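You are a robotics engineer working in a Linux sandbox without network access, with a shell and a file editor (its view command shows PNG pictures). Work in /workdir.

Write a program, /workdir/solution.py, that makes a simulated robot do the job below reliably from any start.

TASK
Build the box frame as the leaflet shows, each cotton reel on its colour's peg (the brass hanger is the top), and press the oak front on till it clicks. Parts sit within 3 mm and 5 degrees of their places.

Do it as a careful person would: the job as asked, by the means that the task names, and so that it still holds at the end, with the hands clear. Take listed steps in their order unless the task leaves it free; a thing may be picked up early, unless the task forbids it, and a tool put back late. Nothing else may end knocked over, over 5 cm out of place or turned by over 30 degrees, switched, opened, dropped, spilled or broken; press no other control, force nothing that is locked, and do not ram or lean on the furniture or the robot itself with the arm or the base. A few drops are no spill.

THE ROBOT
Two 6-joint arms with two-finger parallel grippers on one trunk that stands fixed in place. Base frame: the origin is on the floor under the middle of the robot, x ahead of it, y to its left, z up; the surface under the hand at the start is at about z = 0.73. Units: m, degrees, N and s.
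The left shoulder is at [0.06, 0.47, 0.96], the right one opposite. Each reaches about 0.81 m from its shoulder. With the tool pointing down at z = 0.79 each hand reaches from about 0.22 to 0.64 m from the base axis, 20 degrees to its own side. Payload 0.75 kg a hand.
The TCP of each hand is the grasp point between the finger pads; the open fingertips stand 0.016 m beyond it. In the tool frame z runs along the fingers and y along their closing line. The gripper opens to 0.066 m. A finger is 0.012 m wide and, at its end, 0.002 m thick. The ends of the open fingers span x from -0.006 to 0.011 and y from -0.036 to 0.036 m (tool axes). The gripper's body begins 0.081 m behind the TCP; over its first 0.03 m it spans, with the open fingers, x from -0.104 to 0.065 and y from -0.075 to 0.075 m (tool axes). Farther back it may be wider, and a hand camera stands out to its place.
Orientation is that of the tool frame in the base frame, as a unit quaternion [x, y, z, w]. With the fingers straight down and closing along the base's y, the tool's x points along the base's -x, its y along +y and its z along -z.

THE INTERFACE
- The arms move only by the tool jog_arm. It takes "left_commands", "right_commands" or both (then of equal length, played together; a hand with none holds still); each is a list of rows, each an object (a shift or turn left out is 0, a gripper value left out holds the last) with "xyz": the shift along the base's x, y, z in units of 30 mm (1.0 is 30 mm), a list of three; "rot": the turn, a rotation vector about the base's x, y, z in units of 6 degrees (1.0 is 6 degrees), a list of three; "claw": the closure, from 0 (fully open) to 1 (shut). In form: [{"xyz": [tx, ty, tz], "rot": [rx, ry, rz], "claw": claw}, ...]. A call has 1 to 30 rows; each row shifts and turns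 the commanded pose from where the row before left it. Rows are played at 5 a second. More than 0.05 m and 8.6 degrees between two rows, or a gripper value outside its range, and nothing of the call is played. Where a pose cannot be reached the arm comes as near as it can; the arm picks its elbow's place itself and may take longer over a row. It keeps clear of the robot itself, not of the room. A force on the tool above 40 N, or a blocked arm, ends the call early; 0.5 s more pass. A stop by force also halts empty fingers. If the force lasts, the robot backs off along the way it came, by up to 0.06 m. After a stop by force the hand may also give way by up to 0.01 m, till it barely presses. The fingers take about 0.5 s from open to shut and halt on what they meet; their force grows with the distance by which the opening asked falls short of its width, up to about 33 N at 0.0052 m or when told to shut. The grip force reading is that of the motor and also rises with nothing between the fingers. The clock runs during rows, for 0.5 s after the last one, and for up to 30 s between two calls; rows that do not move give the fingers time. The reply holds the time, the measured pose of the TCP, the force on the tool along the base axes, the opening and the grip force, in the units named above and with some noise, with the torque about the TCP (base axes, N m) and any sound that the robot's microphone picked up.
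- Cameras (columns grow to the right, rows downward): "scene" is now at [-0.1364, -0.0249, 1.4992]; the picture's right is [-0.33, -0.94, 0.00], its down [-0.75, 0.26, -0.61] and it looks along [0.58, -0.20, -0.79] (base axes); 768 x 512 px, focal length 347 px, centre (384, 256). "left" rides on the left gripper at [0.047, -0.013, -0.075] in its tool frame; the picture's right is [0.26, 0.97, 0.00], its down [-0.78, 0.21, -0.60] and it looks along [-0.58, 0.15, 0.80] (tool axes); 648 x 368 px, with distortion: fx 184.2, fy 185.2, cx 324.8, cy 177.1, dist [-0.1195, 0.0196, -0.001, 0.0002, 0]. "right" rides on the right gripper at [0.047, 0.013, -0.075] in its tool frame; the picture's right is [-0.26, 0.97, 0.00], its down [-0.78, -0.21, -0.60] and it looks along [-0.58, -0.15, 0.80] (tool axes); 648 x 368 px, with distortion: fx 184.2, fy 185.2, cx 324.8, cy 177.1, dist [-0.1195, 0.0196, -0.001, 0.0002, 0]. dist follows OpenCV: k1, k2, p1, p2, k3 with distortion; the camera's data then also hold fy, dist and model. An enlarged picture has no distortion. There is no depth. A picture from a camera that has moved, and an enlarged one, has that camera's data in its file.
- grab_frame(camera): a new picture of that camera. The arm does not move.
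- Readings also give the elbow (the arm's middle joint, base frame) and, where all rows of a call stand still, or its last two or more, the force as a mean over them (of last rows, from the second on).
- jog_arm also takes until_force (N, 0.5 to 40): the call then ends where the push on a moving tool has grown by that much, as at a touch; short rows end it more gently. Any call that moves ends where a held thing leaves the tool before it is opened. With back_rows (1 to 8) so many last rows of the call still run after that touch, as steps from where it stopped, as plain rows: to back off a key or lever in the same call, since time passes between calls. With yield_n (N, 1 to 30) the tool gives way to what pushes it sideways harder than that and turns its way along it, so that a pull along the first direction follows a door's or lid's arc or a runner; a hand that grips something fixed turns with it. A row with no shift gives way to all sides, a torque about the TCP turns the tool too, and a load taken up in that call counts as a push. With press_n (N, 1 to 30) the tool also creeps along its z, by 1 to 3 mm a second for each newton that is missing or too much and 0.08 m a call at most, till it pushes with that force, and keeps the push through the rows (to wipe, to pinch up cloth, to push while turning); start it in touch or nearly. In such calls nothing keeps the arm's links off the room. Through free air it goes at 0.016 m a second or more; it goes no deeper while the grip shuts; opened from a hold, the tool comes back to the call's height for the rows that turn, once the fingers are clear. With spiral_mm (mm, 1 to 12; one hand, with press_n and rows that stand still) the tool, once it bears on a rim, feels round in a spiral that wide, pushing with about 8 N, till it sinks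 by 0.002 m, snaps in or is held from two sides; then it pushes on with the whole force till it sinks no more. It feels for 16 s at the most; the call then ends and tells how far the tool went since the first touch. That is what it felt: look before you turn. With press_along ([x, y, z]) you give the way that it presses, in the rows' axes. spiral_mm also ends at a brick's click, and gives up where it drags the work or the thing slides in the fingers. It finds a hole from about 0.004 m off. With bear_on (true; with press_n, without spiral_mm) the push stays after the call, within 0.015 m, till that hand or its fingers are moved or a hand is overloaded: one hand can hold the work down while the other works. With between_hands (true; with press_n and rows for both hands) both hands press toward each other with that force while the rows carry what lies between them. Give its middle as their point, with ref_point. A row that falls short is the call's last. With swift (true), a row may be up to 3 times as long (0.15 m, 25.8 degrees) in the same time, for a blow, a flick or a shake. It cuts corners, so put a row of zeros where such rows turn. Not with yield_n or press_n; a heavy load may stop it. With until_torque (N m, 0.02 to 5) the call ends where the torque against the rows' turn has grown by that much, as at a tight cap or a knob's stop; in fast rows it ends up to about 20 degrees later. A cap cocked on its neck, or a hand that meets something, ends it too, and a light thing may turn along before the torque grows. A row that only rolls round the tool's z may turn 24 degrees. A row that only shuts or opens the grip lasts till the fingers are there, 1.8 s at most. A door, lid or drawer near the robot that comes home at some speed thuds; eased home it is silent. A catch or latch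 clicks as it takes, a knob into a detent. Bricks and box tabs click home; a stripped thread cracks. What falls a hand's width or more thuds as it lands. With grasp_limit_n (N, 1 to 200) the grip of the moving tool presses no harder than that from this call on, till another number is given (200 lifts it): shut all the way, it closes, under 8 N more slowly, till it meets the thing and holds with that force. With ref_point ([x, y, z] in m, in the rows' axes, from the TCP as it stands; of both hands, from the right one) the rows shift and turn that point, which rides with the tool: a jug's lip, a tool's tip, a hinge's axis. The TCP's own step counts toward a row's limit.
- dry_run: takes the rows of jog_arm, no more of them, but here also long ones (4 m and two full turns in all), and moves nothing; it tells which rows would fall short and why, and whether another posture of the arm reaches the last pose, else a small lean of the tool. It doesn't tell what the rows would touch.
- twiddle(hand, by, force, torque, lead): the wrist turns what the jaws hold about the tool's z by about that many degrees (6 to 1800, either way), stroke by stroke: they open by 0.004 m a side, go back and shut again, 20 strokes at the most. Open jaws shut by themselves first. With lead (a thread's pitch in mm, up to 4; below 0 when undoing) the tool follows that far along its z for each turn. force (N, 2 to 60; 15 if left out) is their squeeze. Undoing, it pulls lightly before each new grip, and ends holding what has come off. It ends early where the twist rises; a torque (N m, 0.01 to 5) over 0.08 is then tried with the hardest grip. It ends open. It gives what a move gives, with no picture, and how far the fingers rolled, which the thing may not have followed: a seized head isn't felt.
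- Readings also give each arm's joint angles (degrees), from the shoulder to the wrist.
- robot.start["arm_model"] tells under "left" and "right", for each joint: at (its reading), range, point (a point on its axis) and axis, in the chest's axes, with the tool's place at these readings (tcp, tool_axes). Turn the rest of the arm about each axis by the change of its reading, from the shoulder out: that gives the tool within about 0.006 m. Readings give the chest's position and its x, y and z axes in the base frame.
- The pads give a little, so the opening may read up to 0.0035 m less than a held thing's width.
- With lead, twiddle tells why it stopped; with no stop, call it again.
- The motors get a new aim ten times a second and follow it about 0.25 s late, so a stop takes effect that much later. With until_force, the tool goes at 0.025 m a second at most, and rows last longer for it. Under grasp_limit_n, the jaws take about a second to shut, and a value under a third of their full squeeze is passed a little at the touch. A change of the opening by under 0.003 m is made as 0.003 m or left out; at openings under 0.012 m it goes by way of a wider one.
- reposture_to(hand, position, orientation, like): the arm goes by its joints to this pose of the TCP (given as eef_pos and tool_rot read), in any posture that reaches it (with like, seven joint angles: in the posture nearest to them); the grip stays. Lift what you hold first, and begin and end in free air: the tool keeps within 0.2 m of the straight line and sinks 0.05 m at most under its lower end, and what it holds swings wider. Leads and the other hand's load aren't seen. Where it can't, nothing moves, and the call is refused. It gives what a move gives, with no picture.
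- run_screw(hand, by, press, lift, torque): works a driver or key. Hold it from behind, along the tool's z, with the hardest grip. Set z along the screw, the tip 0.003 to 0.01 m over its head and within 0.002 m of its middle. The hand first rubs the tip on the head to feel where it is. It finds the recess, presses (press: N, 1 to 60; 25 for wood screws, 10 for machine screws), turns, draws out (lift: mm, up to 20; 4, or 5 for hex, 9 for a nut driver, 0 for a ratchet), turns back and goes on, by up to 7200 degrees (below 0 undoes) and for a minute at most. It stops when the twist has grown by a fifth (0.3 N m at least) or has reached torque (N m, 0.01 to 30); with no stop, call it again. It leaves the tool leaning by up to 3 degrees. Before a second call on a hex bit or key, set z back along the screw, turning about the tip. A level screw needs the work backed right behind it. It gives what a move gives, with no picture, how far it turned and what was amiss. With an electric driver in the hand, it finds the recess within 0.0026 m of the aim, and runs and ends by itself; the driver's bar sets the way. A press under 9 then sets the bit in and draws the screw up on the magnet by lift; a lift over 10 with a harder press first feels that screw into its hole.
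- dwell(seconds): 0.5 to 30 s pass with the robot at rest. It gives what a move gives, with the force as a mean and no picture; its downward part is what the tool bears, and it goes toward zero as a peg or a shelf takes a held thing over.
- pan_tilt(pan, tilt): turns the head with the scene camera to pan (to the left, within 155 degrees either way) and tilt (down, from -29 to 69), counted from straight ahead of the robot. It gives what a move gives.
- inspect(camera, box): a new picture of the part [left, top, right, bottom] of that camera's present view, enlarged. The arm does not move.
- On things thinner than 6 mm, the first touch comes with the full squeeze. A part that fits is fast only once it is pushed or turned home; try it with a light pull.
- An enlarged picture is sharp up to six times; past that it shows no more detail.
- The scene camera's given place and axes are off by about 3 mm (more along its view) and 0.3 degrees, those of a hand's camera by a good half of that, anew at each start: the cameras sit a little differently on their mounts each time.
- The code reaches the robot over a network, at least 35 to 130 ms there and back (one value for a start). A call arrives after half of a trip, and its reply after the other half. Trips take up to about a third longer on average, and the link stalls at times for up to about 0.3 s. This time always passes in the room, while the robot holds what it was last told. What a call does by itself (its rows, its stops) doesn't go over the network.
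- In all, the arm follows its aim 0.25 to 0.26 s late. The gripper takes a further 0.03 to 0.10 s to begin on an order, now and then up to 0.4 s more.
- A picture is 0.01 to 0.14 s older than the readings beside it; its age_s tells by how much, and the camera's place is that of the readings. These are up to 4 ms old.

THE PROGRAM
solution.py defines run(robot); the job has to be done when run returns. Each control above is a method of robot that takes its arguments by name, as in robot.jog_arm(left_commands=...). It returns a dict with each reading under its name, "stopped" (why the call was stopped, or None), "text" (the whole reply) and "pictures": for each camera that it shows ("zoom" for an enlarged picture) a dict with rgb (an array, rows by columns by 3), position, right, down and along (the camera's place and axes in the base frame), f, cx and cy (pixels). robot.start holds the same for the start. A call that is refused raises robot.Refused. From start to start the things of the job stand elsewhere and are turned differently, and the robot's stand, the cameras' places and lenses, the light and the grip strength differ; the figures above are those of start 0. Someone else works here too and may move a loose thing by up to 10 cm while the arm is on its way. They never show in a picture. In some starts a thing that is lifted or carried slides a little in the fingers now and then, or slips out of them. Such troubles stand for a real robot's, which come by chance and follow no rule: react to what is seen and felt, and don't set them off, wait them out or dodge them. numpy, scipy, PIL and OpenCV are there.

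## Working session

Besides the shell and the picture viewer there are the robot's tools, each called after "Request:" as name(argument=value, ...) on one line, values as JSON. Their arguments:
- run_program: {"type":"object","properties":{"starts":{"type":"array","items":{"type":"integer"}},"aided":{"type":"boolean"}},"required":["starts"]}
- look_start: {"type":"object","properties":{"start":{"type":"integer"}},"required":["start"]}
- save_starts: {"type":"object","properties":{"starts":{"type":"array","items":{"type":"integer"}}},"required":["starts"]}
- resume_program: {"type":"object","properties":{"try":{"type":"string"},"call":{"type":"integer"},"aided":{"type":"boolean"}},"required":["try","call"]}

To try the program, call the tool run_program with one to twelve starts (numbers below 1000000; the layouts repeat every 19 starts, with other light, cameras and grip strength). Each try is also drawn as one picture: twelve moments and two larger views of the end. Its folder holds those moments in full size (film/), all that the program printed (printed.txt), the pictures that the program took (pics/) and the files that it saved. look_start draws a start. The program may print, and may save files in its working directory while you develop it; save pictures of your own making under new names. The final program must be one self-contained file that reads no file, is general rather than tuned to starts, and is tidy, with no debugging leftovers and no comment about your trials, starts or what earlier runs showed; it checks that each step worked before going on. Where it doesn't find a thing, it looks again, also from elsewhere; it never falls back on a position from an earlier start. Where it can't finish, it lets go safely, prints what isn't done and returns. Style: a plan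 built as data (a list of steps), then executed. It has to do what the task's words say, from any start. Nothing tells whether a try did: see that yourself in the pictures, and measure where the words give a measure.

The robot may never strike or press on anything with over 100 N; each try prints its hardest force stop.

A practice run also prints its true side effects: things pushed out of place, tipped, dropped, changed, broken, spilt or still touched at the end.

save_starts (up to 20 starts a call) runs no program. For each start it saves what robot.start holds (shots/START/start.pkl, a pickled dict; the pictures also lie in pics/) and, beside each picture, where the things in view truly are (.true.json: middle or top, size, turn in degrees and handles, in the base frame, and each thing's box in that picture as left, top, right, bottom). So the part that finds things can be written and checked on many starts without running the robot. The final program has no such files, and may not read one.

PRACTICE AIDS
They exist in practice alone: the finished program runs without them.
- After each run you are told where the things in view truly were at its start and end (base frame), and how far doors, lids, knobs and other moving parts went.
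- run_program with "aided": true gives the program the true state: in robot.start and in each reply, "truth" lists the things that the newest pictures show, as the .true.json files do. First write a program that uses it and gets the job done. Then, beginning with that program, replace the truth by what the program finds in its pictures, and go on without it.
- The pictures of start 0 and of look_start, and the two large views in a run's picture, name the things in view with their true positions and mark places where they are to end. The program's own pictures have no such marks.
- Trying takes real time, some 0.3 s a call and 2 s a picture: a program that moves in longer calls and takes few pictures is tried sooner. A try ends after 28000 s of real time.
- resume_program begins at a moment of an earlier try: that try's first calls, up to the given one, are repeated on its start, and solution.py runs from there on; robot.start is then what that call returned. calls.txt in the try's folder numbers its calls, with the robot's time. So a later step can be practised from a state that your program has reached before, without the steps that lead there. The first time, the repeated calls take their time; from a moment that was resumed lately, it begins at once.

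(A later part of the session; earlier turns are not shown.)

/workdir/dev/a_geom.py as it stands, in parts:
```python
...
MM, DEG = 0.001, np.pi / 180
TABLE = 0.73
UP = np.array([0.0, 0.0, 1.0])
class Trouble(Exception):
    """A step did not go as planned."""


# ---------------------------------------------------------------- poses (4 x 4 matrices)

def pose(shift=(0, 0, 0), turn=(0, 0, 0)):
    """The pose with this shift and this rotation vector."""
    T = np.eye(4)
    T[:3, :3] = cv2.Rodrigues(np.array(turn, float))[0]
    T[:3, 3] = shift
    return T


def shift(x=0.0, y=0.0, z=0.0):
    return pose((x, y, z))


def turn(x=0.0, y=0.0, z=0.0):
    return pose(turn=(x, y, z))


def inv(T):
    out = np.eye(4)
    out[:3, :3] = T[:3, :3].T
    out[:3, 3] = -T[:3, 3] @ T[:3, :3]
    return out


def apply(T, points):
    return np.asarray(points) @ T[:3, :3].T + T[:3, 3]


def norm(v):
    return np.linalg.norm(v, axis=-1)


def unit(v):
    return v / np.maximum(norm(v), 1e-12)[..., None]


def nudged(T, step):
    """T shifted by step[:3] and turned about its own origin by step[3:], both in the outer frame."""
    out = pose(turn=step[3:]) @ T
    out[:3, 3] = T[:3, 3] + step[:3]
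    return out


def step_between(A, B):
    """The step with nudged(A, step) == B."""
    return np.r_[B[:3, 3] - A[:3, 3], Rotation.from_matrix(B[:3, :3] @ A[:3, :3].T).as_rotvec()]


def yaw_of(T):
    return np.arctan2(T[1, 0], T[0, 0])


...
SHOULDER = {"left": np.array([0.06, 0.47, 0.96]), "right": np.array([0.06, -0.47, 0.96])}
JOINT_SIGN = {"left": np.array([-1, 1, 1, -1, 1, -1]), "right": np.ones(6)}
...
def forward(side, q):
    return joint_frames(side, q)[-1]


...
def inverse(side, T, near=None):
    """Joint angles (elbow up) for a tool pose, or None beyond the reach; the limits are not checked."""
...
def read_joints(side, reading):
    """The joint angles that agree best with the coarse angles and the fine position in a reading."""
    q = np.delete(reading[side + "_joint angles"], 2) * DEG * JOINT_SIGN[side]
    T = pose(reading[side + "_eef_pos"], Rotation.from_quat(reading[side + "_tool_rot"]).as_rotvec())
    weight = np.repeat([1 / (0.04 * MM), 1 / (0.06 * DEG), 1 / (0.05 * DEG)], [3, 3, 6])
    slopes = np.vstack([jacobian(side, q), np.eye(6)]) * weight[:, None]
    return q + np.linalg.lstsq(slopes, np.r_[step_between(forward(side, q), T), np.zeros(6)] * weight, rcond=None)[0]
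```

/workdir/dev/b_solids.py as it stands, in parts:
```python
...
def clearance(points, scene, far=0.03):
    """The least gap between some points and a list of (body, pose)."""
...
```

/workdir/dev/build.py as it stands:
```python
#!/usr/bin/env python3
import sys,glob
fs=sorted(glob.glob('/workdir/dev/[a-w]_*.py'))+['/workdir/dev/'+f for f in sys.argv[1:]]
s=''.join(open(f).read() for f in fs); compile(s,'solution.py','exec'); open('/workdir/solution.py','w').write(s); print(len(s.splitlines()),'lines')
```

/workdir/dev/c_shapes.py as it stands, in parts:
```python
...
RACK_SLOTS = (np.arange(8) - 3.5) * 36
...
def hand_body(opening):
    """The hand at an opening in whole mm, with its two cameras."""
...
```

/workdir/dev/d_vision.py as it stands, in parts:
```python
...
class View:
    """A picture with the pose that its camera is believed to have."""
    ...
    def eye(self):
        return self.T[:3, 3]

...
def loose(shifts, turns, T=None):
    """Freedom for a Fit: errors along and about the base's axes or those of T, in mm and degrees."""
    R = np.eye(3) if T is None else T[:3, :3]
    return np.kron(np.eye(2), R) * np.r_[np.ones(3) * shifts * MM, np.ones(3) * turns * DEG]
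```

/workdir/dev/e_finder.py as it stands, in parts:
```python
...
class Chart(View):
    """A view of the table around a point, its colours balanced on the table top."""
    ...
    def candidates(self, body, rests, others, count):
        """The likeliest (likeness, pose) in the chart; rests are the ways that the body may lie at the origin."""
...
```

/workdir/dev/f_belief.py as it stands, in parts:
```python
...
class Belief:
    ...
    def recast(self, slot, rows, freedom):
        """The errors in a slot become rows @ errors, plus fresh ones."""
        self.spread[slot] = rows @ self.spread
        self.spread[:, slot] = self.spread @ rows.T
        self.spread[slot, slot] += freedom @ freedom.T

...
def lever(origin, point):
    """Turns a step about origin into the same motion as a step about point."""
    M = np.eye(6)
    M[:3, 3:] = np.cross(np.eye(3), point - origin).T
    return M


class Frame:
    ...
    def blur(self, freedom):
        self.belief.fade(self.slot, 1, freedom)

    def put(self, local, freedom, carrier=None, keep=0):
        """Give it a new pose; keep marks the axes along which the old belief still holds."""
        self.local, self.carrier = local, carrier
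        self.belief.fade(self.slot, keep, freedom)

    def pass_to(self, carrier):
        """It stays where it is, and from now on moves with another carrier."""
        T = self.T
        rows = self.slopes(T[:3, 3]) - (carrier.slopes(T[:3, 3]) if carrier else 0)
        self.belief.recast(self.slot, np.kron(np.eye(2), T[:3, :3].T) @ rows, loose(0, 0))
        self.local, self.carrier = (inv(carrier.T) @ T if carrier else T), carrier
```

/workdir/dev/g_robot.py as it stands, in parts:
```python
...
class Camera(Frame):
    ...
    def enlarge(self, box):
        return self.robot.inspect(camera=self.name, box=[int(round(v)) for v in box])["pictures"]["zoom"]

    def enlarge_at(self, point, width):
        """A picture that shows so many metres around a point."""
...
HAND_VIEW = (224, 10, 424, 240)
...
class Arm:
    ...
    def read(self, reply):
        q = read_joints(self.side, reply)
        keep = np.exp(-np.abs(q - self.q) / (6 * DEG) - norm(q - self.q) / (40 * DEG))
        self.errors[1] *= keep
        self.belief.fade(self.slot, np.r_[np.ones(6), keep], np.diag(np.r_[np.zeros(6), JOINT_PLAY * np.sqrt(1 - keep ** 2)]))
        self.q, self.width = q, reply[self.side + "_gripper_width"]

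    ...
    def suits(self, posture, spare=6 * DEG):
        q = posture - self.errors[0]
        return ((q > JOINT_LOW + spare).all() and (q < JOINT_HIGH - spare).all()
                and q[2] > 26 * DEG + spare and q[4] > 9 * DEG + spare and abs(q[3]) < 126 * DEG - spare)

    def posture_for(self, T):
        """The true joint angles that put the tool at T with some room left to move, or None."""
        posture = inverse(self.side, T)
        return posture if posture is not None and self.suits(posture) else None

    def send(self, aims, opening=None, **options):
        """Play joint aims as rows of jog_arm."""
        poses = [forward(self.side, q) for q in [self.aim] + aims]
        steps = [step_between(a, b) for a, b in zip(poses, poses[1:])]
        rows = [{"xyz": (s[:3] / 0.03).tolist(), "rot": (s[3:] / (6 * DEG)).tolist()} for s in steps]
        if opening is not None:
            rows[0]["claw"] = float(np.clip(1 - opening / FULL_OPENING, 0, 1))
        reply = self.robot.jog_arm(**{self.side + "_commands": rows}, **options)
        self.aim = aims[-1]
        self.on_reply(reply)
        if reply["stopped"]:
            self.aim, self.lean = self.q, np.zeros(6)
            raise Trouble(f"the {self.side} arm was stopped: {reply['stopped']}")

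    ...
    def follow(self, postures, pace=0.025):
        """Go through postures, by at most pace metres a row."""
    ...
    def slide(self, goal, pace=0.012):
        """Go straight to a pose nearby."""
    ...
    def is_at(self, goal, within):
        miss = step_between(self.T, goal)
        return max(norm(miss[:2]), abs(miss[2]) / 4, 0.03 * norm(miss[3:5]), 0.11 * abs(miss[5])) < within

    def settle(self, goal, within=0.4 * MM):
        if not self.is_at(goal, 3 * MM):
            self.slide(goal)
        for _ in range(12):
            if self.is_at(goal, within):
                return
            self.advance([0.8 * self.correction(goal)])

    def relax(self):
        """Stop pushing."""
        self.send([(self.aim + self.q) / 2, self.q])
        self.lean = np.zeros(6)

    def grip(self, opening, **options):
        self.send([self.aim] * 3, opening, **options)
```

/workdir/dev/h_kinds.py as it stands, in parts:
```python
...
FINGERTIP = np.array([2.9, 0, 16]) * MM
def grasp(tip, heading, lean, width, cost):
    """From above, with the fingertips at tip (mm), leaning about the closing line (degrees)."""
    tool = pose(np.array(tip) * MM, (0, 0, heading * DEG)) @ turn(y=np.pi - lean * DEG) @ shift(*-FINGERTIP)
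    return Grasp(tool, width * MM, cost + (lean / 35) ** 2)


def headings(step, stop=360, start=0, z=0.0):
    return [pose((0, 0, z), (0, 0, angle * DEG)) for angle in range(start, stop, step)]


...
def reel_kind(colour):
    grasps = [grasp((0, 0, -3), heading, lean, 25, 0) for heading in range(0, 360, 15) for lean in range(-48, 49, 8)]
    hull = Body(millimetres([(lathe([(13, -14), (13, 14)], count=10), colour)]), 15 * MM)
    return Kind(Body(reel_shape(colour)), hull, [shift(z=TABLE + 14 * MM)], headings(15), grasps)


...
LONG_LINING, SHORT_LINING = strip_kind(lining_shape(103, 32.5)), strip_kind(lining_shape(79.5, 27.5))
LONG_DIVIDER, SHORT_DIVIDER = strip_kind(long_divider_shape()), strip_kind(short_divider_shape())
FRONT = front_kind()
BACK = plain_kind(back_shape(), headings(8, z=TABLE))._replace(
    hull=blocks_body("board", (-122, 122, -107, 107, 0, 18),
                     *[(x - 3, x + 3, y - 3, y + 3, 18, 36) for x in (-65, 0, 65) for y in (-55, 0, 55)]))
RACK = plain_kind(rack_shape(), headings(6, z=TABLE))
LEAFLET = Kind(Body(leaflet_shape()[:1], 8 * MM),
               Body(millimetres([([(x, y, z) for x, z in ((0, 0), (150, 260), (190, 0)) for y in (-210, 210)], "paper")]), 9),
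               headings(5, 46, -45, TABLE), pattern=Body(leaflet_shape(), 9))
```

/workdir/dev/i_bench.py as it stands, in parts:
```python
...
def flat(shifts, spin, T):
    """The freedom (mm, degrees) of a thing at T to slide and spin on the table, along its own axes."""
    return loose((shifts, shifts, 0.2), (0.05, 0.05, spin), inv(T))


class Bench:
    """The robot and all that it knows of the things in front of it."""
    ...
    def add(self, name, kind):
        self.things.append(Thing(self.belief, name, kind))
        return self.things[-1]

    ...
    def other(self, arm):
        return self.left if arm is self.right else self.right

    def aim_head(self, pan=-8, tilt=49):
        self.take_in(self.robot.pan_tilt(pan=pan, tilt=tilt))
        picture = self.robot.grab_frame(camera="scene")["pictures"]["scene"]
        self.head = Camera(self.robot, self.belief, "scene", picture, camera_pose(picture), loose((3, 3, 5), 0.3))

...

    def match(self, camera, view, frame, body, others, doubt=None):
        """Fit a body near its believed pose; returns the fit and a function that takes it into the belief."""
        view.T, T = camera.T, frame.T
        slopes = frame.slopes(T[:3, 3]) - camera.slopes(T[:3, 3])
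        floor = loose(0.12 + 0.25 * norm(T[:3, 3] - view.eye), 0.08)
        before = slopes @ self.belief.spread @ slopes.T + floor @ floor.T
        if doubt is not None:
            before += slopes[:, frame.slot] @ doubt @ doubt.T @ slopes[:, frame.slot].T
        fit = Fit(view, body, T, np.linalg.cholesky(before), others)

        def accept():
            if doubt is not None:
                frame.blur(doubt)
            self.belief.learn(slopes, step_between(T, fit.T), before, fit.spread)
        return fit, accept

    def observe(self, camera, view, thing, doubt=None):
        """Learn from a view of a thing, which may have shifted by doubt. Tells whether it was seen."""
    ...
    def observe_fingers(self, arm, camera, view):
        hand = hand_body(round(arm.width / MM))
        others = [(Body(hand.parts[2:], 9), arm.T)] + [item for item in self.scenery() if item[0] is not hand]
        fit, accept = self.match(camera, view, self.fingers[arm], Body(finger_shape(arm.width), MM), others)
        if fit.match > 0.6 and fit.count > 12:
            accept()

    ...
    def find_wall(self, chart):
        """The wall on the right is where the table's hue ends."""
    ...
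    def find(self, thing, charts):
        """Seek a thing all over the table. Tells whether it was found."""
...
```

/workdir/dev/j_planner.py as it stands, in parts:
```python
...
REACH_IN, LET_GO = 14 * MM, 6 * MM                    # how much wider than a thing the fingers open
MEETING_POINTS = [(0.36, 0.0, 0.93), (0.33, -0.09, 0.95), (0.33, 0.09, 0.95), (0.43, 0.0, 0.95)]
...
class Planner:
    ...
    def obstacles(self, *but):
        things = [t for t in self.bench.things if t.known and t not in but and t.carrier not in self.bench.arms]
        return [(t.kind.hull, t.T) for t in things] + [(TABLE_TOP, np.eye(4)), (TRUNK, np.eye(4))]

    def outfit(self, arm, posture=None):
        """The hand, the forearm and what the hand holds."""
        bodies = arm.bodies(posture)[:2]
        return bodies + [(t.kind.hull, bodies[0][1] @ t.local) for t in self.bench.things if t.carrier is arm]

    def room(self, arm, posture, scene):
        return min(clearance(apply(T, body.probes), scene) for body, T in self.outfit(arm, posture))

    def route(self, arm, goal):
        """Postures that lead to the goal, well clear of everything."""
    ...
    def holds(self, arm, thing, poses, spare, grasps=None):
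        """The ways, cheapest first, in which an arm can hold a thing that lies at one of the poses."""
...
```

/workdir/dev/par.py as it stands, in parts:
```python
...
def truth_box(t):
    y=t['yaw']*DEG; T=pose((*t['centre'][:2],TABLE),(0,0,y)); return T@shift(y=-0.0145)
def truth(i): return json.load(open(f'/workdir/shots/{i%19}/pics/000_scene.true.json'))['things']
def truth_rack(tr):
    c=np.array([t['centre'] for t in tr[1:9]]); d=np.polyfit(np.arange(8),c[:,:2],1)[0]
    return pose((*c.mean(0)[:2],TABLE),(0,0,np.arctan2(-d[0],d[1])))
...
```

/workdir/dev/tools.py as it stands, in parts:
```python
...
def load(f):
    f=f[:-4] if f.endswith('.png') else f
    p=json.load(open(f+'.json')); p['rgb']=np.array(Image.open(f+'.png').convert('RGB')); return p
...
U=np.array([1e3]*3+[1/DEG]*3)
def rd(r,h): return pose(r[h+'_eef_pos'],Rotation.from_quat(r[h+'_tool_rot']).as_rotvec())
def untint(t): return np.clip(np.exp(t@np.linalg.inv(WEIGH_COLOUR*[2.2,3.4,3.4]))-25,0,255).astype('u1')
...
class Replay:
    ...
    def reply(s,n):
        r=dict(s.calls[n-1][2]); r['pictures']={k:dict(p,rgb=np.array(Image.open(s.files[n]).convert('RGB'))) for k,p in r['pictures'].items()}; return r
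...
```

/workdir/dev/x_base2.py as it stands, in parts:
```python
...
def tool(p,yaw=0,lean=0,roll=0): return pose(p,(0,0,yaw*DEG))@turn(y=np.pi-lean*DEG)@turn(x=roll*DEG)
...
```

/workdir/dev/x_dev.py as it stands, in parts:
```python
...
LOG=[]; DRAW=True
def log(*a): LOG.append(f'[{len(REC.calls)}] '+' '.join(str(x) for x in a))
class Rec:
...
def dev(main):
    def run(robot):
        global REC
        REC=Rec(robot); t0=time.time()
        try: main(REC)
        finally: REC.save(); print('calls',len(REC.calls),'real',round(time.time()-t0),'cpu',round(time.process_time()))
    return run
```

```bash
cd /workdir; cat >> dev/j_planner.py <<'E'

    def meeting(self, thing, give, take):
        """The cheapest (cost, pose of the thing) for passing it from one hold to another."""
        scene, options = self.obstacles(thing), []
        for point, heading, pitch in itertools.product(MEETING_POINTS, headings(20), (0, -20, 20)):
            T = shift(*point) @ heading @ turn(y=pitch * DEG)
            postures = [hold.arm.posture_for(T @ hold.grasp.tool @ shift(z=z)) for z in (0, -0.05) for hold in (give, take)]
            if all(q is not None for q in postures):
                options.append((sum(map(strain, postures)) / 2 + abs(pitch) / 50, T, postures))
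        for cost, T, postures in sorted(options, key=lambda option: option[0])[:8]:
            giver = self.outfit(give.arm, postures[0])[:2]
            if (min(self.room(hold.arm, q, scene) for hold, q in zip((give, take), postures)) > 0.025
                    and clearance(apply(T, thing.kind.hull.probes), scene) > 0.025
                    and self.room(take.arm, postures[1], giver[1:]) > 0.025):
                return cost, T
        return np.inf, None

    def pairs(self, gives, takes):
        """Pairs of holds, cheapest first, in which the two hands keep apart."""
        ways = unit(np.array([way for way in itertools.product((-6, -3, 0, 3, 6), (-3, 0, 3), range(-4, 5)) if any(way)]))

        def reaches(holds, ways):
            corners = hand_body(30).corners
            corners = np.vstack([corners, corners - 0.04 * UP])
            return np.float32([(apply(hold.grasp.tool, corners) @ ways.T).max(0) for hold in holds])

        taken = reaches(takes, -ways)
        gaps = np.array([-(given + taken).min(1) for given in reaches(gives, ways)]) / MM
        costs = np.add.outer([h.cost + 0.4 * h.grasp.cost for h in gives], [h.cost + h.grasp.cost for h in takes])
        costs = np.where(gaps > 12, costs + (np.maximum(0, 30 - gaps) / 12) ** 2, np.inf)
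        order = zip(*np.unravel_index(np.argsort(costs, axis=None)[:3000], costs.shape))
        return [(costs[i, j], gives[i], takes[j]) for i, j in order if costs[i, j] < np.inf]

    def transfer(self, thing, seats):
        """The cheapest way to bring a thing to one of its seats: (first hold, meeting pose or None, last hold)."""
        arms = self.bench.arms
        picks = {arm: self.holds(arm, thing, [thing.T], REACH_IN) for arm in arms}
        places = {arm: self.holds(arm, thing, seats, LET_GO) for arm in arms}
        ways = [(np.inf, None)]
        for arm in arms:
            ends = {id(hold.grasp): hold for hold in places[arm]}
            ways += [(pick.cost + pick.grasp.cost + ends[id(pick.grasp)].cost, pick, None, ends[id(pick.grasp)])
                     for pick in picks[arm] if id(pick.grasp) in ends]
        for giver, taker in (arms, arms[::-1]):
            pairs = self.pairs(picks[giver], places[taker]) if picks[giver] and places[taker] else []
            for cost, give, take in pairs[:8] + pairs[8:400:20] + pairs[400::200]:
                if cost + 3 < min(way[0] for way in ways):
                    more, T = self.meeting(thing, give, take)
                    ways.append((cost + 2.5 + more, give, T, take))
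        cost, *way = min(ways, key=lambda way: way[0])
        if cost == np.inf:
            raise Trouble(f"no grasp brings the {thing.name} to its place")
        return way
E
cat > dev/k_worker.py <<'E'


# ---------------------------------------------------------------- the work

REST = {"left": (0.3, 0.48, 1.08), "right": (0.3, -0.48, 1.08)}


def pointing_down(point, heading=0.0):
    return pose(point, (0, 0, heading)) @ turn(y=np.pi)


class Worker:
    def __init__(self, robot):
        self.bench = Bench(robot)
        self.planner = Planner(self.bench)

    def travel(self, arm, T):
        posture = inverse(arm.side, T)
        if posture is None or not arm.suits(posture, 0):
            raise Trouble(f"the {arm.side} hand cannot reach that far")
        arm.follow(self.planner.route(arm, posture))

    def rest(self, *arms):
        for arm in arms:
            if norm(arm.T[:3, 3] - REST[arm.side]) > 0.05:
                self.travel(arm, pointing_down(REST[arm.side]))

    def look(self, camera, *things, fingers=None):
        """Take a picture and learn from it; tells for each thing whether it was seen about where it should be."""
        bench = self.bench
        if camera is bench.head:
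            size = norm(things[0].kind.body.high - things[0].kind.body.low)
            view = View(camera.enlarge_at(things[0].T[:3, 3] + 0.02 * UP, size + 0.1))
        else:
            view = View(camera.enlarge(HAND_VIEW))
        if fingers:
            bench.observe_fingers(fingers, camera, view)
        return [bench.observe(camera, view, thing, bench.doubt(thing)) for thing in things]

    def survey(self, steps):
        bench = self.bench
        self.rest(*bench.arms)
        bench.aim_head()
        charts = bench.charts()
        bench.find_wall(charts[0])
        parts = [bench.add(step.name, step.kind) for step in steps]
        strips = [part for part in parts if not part.kind.rests]
        for strip, y in zip(strips, RACK_SLOTS):
            strip.put(shift(0, y * MM, 6 * MM + strip.kind.body.high[2]), loose((2, 0.4, 0.2), (0.5, 0.1, 0.3)), bench.rack)
            strip.known = True
        for thing in [bench.back, bench.rack] + [part for part in parts[::-1] if part not in strips]:
            if not bench.find(thing, charts):
                print("not found:", thing.name)
        bench.find(bench.leaflet, bench.charts(0.75, 1.3))

    def calibrate(self, arm, thing):
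        """Learn the arm's errors by looking at a big thing from a few sides."""
        toward = (thing.T[:3, 3] - SHOULDER[arm.side]) * [1, 1, 0]
        point = thing.T[:3, 3] - unit(toward) * max(0.04, norm(toward) - 0.5) + 0.15 * UP
        for turned in (0, -60, 60):
            self.travel(arm, pointing_down(point, np.arctan2(toward[1], toward[0]) + turned * DEG))
            self.look(arm.camera, thing, fingers=arm)

    def approach(self, arm, thing, g, back_off):
        """Bring the open fingers round a thing; back_off(d) shifts a pose d metres out along the way in."""
        def goal(distance):
            return back_off(thing.T @ g.tool, distance)

        arm.grip(g.width + REACH_IN)
        self.travel(arm, goal(0.05))
        for distance in (0.025, 0):
            holder = [thing.carrier] if isinstance(thing.carrier, Thing) else []
            if not self.look(arm.camera, *holder, thing, fingers=arm)[-1]:
                raise Lost(thing)
            if not arm.is_at(goal(distance + 0.025), 2 * MM):
                arm.settle(goal(distance + 0.025), 1.5 * MM)
            arm.settle(goal(distance), 1.0 * MM if distance else 0.7 * MM)

    def close_on(self, arm, thing, g):
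        arm.grip(0)
        if not g.width - 4.5 * MM < arm.width < g.width + 3 * MM:
            raise Trouble(f"the fingers did not close properly on the {thing.name}")

    def take_over(self, arm, thing, g):
        """The thing now rides in this hand, centred and squared by the fingers."""
        thing.pass_to(arm)
        local = thing.local
        if len(thing.kind.twins) > 2:
            across = unit(np.cross(local[:3, 2], np.cross([0, 1, 0], local[:3, 2])))
        else:
            across = local[:3, :3] @ g.tool[:3, 1]
        tip = shift(*FINGERTIP - 6 * MM * UP)
        local = tip @ pose(turn=np.cross(across, [0, 1, 0])) @ inv(tip) @ local
        thing.local = shift(y=-local[1, 3]) @ local
        axes = self.bench.grip_axes(thing)
        rows = np.zeros((6, len(self.bench.belief.spread)))
        rows[:, thing.slot] = axes @ np.diag([1, 0, 1, 0, 1, 0]) @ np.linalg.inv(axes)
        self.bench.belief.recast(thing.slot, rows, axes @ loose((0.7, 0.25, 0.7), (1.5, 1.0, 0.3)))

    def pick(self, thing, hold):
        arm = hold.arm
        self.approach(arm, thing, hold.grasp, lambda T, d: shift(z=d) @ T)
        self.close_on(arm, thing, hold.grasp)
        self.take_over(arm, thing, hold.grasp)
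        arm.slide(shift(z=0.055) @ arm.T, 0.007)

    def hand_over(self, thing, give, T, take):
        giver, taker = give.arm, take.arm
        self.travel(giver, T @ inv(thing.local))
        self.look(self.bench.head, thing)
        self.look(giver.camera, thing)
        self.approach(taker, thing, take.grasp, lambda T, d: T @ shift(z=-d))
        self.close_on(taker, thing, take.grasp)
        self.take_over(taker, thing, take.grasp)
        giver.grip(give.grasp.width + 20 * MM)
        giver.slide(giver.T @ shift(z=-0.05))
        self.rest(giver)

    def lower(self, arm, goal):
        """Go straight down to a pose in short steps. Returns the height that is left when something stops it."""
        lag = 0
        while True:
            gap = arm.T[2, 3] - goal[2, 3]
            if gap < 0.5 * MM or lag > 5 * MM:
                return gap
            step = min(4 * MM, gap + 0.5 * MM)
            arm.slide(shift(z=-step) @ arm.T, 1.5 * MM)
            lag = max(0, lag + step - (gap - arm.T[2, 3] + goal[2, 3]) - 0.5 * MM)

    def place(self, thing, seat, entry):
        bench, arm = self.bench, thing.carrier

        def goal(height):
            return bench.back.T @ shift(z=height) @ seat @ inv(thing.local)

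        self.travel(arm, goal(0.06))
        self.look(bench.head, bench.back, thing)
        if not self.look(arm.camera, bench.back, thing)[0]:
            raise Lost(bench.back)
        arm.settle(goal(0.05), 1.5 * MM)
        for attempt in range(4):
            arm.settle(goal(entry + 4 * MM), 0.8 * MM)
            self.look(bench.head, bench.back, thing)
            self.look(arm.camera, bench.back, thing)
            arm.settle(goal(entry + 3 * MM))
            if self.lower(arm, goal(0)) < 2.5 * MM:
                break
            arm.relax()
            bench.back.blur(flat(0.7, 0.3, bench.back.T))
            thing.blur(bench.doubt(thing) / 3)
        else:
            raise Trouble(f"the {thing.name} does not go in")
        arm.grip(max(arm.width + LET_GO, 12.5 * MM))
        thing.put(seat, loose(0.4, 0.3), bench.back)
        bench.back.blur(flat(0.5, 0.2, bench.back.T))
        arm.slide(shift(z=0.06) @ arm.T, 0.007)

    def fit(self, thing, step):
        seats = [step.seat @ twin for twin in thing.kind.twins]
        first, meeting, last = self.planner.transfer(thing, [self.bench.back.T @ seat for seat in seats])
        self.rest(self.bench.other(first.arm))
        self.pick(thing, first)
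        if meeting is not None:
            self.hand_over(thing, first, meeting, last)
        self.place(thing, seats[last.choice], step.entry)
E
cat > dev/m_plan.py <<'E'


# ---------------------------------------------------------------- the plan, as the leaflet has it

Step = namedtuple("Step", "action name kind seat entry")    # entry: the height over its seat where a part first fits in
REEL_COLOURS = [("red", "orange", "yellow"), ("green", "blue", "purple"), ("pink", "black", "white")]


def seat_at(x, y, z, heading=0):
    """A place in the back's frame (mm, degrees)."""
    return pose(np.array([x, y, z]) * MM, (0, 0, heading * DEG))


PLAN = [
    *[Step("fit", f"{colour} reel", reel_kind(colour), seat_at(65 * (column - 1), 55 * (1 - row), 32), 18 * MM)
      for row, colours in enumerate(REEL_COLOURS) for column, colour in enumerate(colours)],
    Step("fit", "top lining", LONG_LINING, seat_at(0, 84, 29), 10 * MM),
    Step("fit", "bottom lining", LONG_LINING, seat_at(0, -84, 29), 10 * MM),
    Step("fit", "left lining", SHORT_LINING, seat_at(-99, 0, 29, 90), 42 * MM),
    Step("fit", "right lining", SHORT_LINING, seat_at(99, 0, 29, 90), 42 * MM),
    Step("fit", "upper long divider", LONG_DIVIDER, seat_at(0, 27.5, 34), 32 * MM),
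    Step("fit", "lower long divider", LONG_DIVIDER, seat_at(0, -27.5, 34), 32 * MM),
    Step("fit", "left short divider", SHORT_DIVIDER, seat_at(-32.5, 0, 34, 90), 32 * MM),
    Step("fit", "right short divider", SHORT_DIVIDER, seat_at(32.5, 0, 34, 90), 32 * MM),
    Step("cover", "oak front", FRONT, seat_at(0, 0, 8), 42 * MM),
]
E
python3 - <<'E'
s=open('dev/a_geom.py').read()
s=s.replace('''as planned."""
''','''as planned."""


class Lost(Trouble):
    """A thing is not where it was believed to be."""

    def __init__(self, thing):
        super().__init__(f"the {thing.name} is not where it was")
        self.thing = thing
''')
open('dev/a_geom.py','w').write(s)
s=open('dev/i_bench.py').read()
s=s.replace('''    def match(self''','''    def grip_axes(self, thing):
        """Turns a step of a held thing about the finger pads, in the tool's axes, into a step in its own frame."""
        return np.kron(np.eye(2), thing.local[:3, :3].T) @ lever(FINGERTIP - 6 * MM * UP, thing.local[:3, 3])

    def doubt(self, thing):
        """How a thing may have shifted unnoticed."""
        if thing.carrier in self.arms:
            return self.grip_axes(thing) @ loose((3, 0.3, 3), (3, 4, 0.3))
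        return flat(4, 2, thing.T)

    def match(self''')
open('dev/i_bench.py','w').write(s)
E
cat >> dev/x_dev.py <<'E'
def gs(h): 
    G=h.grasp.tool; return f"{h.arm.side} c{h.cost:.1f} tip{apply(G,FINGERTIP)*1e3} lean{np.arcsin(G[2,0])/DEG:.0f} cam{np.arctan2(G[1,0],G[0,0])/DEG:.0f}"
def wrap(cls,name,after=None,before=None):
    f=getattr(cls,name)
    def g(self,*a,**k):
        if before: before(self,*a,**k)
        r=f(self,*a,**k)
        if after: after(self,r,*a,**k)
        return r
    setattr(cls,name,g)
wrap(Planner,'transfer',lambda s,r,t,*a:log('PLAN',t.name,gs(r[0]),'|',None if r[1] is None else (r[1][:3,3]*1e3,round(yaw_of(r[1])/DEG)),'|',gs(r[2])))
wrap(Arm,'settle',lambda s,r,g,*a,**k:log('  settled',step_between(g,s.T)*U))
wrap(Arm,'grip',lambda s,r,o,**k:log('  grip',s.side,round(o*1e3,1),s.width))
wrap(Worker,'lower',lambda s,r,arm,g,*a:log('  LOWER',round(r*1e3,1),step_between(g,arm.T)*U,s.bench.reply[arm.side+'_force']))
E
cat > dev/x_main.py <<'E'
def main(robot):
    w=Worker(robot); b=w.bench; w.survey(PLAN); w.calibrate(b.left,b.rack); w.rest(b.left); w.calibrate(b.right,b.back)
    for step in PLAN[:-1]:
        t=[t for t in b.things if t.name==step.name][0]
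        w.fit(t,step)
    w.rest(*b.arms); w.look(b.head,b.back)
run=dev(main)
E
dev/build.py x_dev.py x_main.py
cat > dev/sim.py <<'E'
# kinematic dry run of the logic, no pictures
exec(open('/workdir/dev/tools.py').read()); exec(open('/workdir/dev/x_dev.py').read())
class Kin:
    Refused=Exception
    def __init__(s,i):
        s.start=pickle.load(open(f'/workdir/shots/{i}/start.pkl','rb')); s.T={h:forward(h,read_joints(h,s.start)) for h in SHOULDER}; s.w={h:0.066 for h in SHOULDER}; s.held=0; s.t=0
    def rep(s):
        r=dict(stopped=None,text='',pictures={},t=s.t)
        for h,T in s.T.items():
            q=inverse(h,T); assert q is not None,'reach'
            r.update({h+'_eef_pos':T[:3,3],h+'_tool_rot':Rotation.from_matrix(T[:3,:3]).as_quat(),h+'_joint angles':np.insert(q/DEG*JOINT_SIGN[h],2,0),h+'_gripper_width':s.w[h],h+'_force':[0,0,0]})
        return r
    def jog_arm(s,**kw):
        for h in SHOULDER:
            rows=kw.get(h+'_commands',[]); assert len(rows)<=30; s.t+=len(rows)*.2+.35
            for row in rows:
                d=np.r_[np.array(row['xyz'])*.03,np.array(row['rot'])*6*DEG]; assert norm(d[:3])<.05 and norm(d[3:])<8.6*DEG,d*U
                s.T[h]=nudged(s.T[h],d)
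                if 'claw' in row: s.w[h]=0.066*(1-row['claw']) or s.held
        return s.rep()
def layout(i):
    f=f'/workdir/dev/layouts/{i}.pkl'
    if not os.path.exists(f):
        os.makedirs(os.path.dirname(f),exist_ok=True); R=Kin(i); b=Bench(R); p=R.start['pictures']['scene']; tr=truth(i)
        out={'back':truth_box(tr[0]),'rack':truth_rack(tr)}; out.update({t['name'].replace('cotton ',''):shift(*t['centre']) for t in tr[9:]})
        ch=[Chart(p,None,[0.47,y,TABLE]) for y in (-.48,-.12)]; b.find_wall(ch[0]); out['wall']=b.wall.T; taken=[(BACK.hull,out['back']),(RACK.hull,out['rack'])]
        for n,K,cs in (('oak front',FRONT,ch),('leaflet',LEAFLET,[Chart(p,None,[0.85,y,TABLE]) for y in (-.3,.06)]),('black reel',reel_kind('black'),ch),('white reel',reel_kind('white'),ch)):
            c=[x for c in cs for x in c.candidates(K.pattern or K.body,K.rests,taken,2) if 'reel' not in n or x[1][0,3]<.5 and x[1][1,3]<-.25]; out[n]=max(c,key=lambda x:x[0])[1]
        pickle.dump(out,open(f,'wb'))
    return pickle.load(open(f,'rb'))
def world(i,L=None):
    global REC
    R=Kin(i); REC=Rec(R); w=Worker(REC); b=w.bench; L=L or layout(i); LOG.clear()
    parts=[b.add(s.name,s.kind) for s in PLAN[:18]]
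    for t,y in zip(parts[9:17],RACK_SLOTS): t.put(shift(0,y*MM,6*MM+t.kind.body.high[2]),loose(1,1),b.rack)
    for t in b.things:
        t.known=True
        if t.name in L: t.put(L[t.name],loose(1,1))
    w.look=lambda cam,*ts,**k:[True]*len(ts); co=w.close_on
    def close_on(arm,t,g): R.held=g.width; co(arm,t,g)
    w.close_on=close_on
    return w,b,parts
E
cat > /tmp/t.py <<'E'
exec(open('/workdir/dev/sim.py').read())
for i in map(int,sys.argv[1:]):
    w,b,parts=world(i); t0=time.time(); w.rest(*b.arms); w.calibrate(b.left,b.rack); w.rest(b.left); w.calibrate(b.right,b.back)
    try:
        for t,s in zip(parts[:17],PLAN): w.fit(t,s)
    except Trouble as e: print('TROUBLE',t.name,e)
    print(i,len(REC.calls),round(REC.r.t),round(time.time()-t0)); 
    if len(sys.argv)<3: print('\n'.join(l for l in LOG if 'PLAN' in l))
E
python3 /tmp/t.py 5
```

```text
1438 lines
5 1916 2488 14
[9] PLAN red reel right c0.2 tip[ 0.  0. -3.] lean16 cam-150 | None | right c0.2 tip[ 0.  0. -3.] lean16 cam-150
[113] PLAN orange reel right c1.5 tip[ 0.  0. -3.] lean-0 cam180 | None | right c0.4 tip[ 0.  0. -3.] lean-0 cam180
[218] PLAN yellow reel right c0.1 tip[ 0.  0. -3.] lean8 cam-150 | None | right c0.0 tip[ 0.  0. -3.] lean8 cam-150
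[321] PLAN green reel right c0.2 tip[ 0.  0. -3.] lean16 cam150 | None | right c0.0 tip[ 0.  0. -3.] lean16 cam150
[426] PLAN blue reel right c0.0 tip[ 0.  0. -3.] lean8 cam-150 | None | right c0.0 tip[ 0.  0. -3.] lean8 cam-150
[529] PLAN purple reel right c0.8 tip[ 0.  0. -3.] lean-0 cam180 | None | right c0.0 tip[ 0.  0. -3.] lean-0 cam180
[632] PLAN pink reel right c0.1 tip[ 0.  0. -3.] lean16 cam-150 | None | right c0.0 tip[ 0.  0. -3.] lean16 cam-150
[736] PLAN black reel right c0.1 tip[ 0.  0. -3.] lean8 cam180 | None | right c0.0 tip[ 0.  0. -3.] lean8 cam180
[839] PLAN white reel right c1.8 tip[ 0.  0. -3.] lean-0 cam180 | None | right c0.0 tip[ 0.  0. -3.] lean-0 cam180
[942] PLAN top lining left c0.2 tip[-90.   0.   3.] lean20 cam-0 | None | left c0.2 tip[-90.   0.   3.] lean20 cam-0
[1045] PLAN bottom lining left c0.1 tip[15.  0.  3.] lean-20 cam-0 | None | left c0.0 tip[15.  0.  3.] lean-20 cam-0
[1148] PLAN left lining left c0.0 tip[0. 0. 3.] lean-0 cam180 | None | left c0.0 tip[0. 0. 3.] lean-0 cam180
[1258] PLAN right lining left c0.1 tip[45.  0.  3.] lean30 cam180 | (array([360.,   0., 930.]), 100) | right c0.0 tip[-15.   0.   3.] lean20 cam-0
[1425] PLAN upper long divider left c0.2 tip[15.  0.  4.] lean30 cam180 | None | left c0.2 tip[15.  0.  4.] lean30 cam180
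[1532] PLAN lower long divider left c0.0 tip[15.  0.  4.] lean20 cam180 | None | left c0.0 tip[15.  0.  4.] lean20 cam180
[1639] PLAN left short divider left c0.0 tip[45.  0.  4.] lean20 cam180 | None | left c0.1 tip[45.  0.  4.] lean20 cam180
[1747] PLAN right short divider left c0.0 tip[75.  0. -2.] lean40 cam180 | (array([330., -90., 950.]), 140) | right c0.1 tip[ 0.  0. -2.] lean10 cam-0
```

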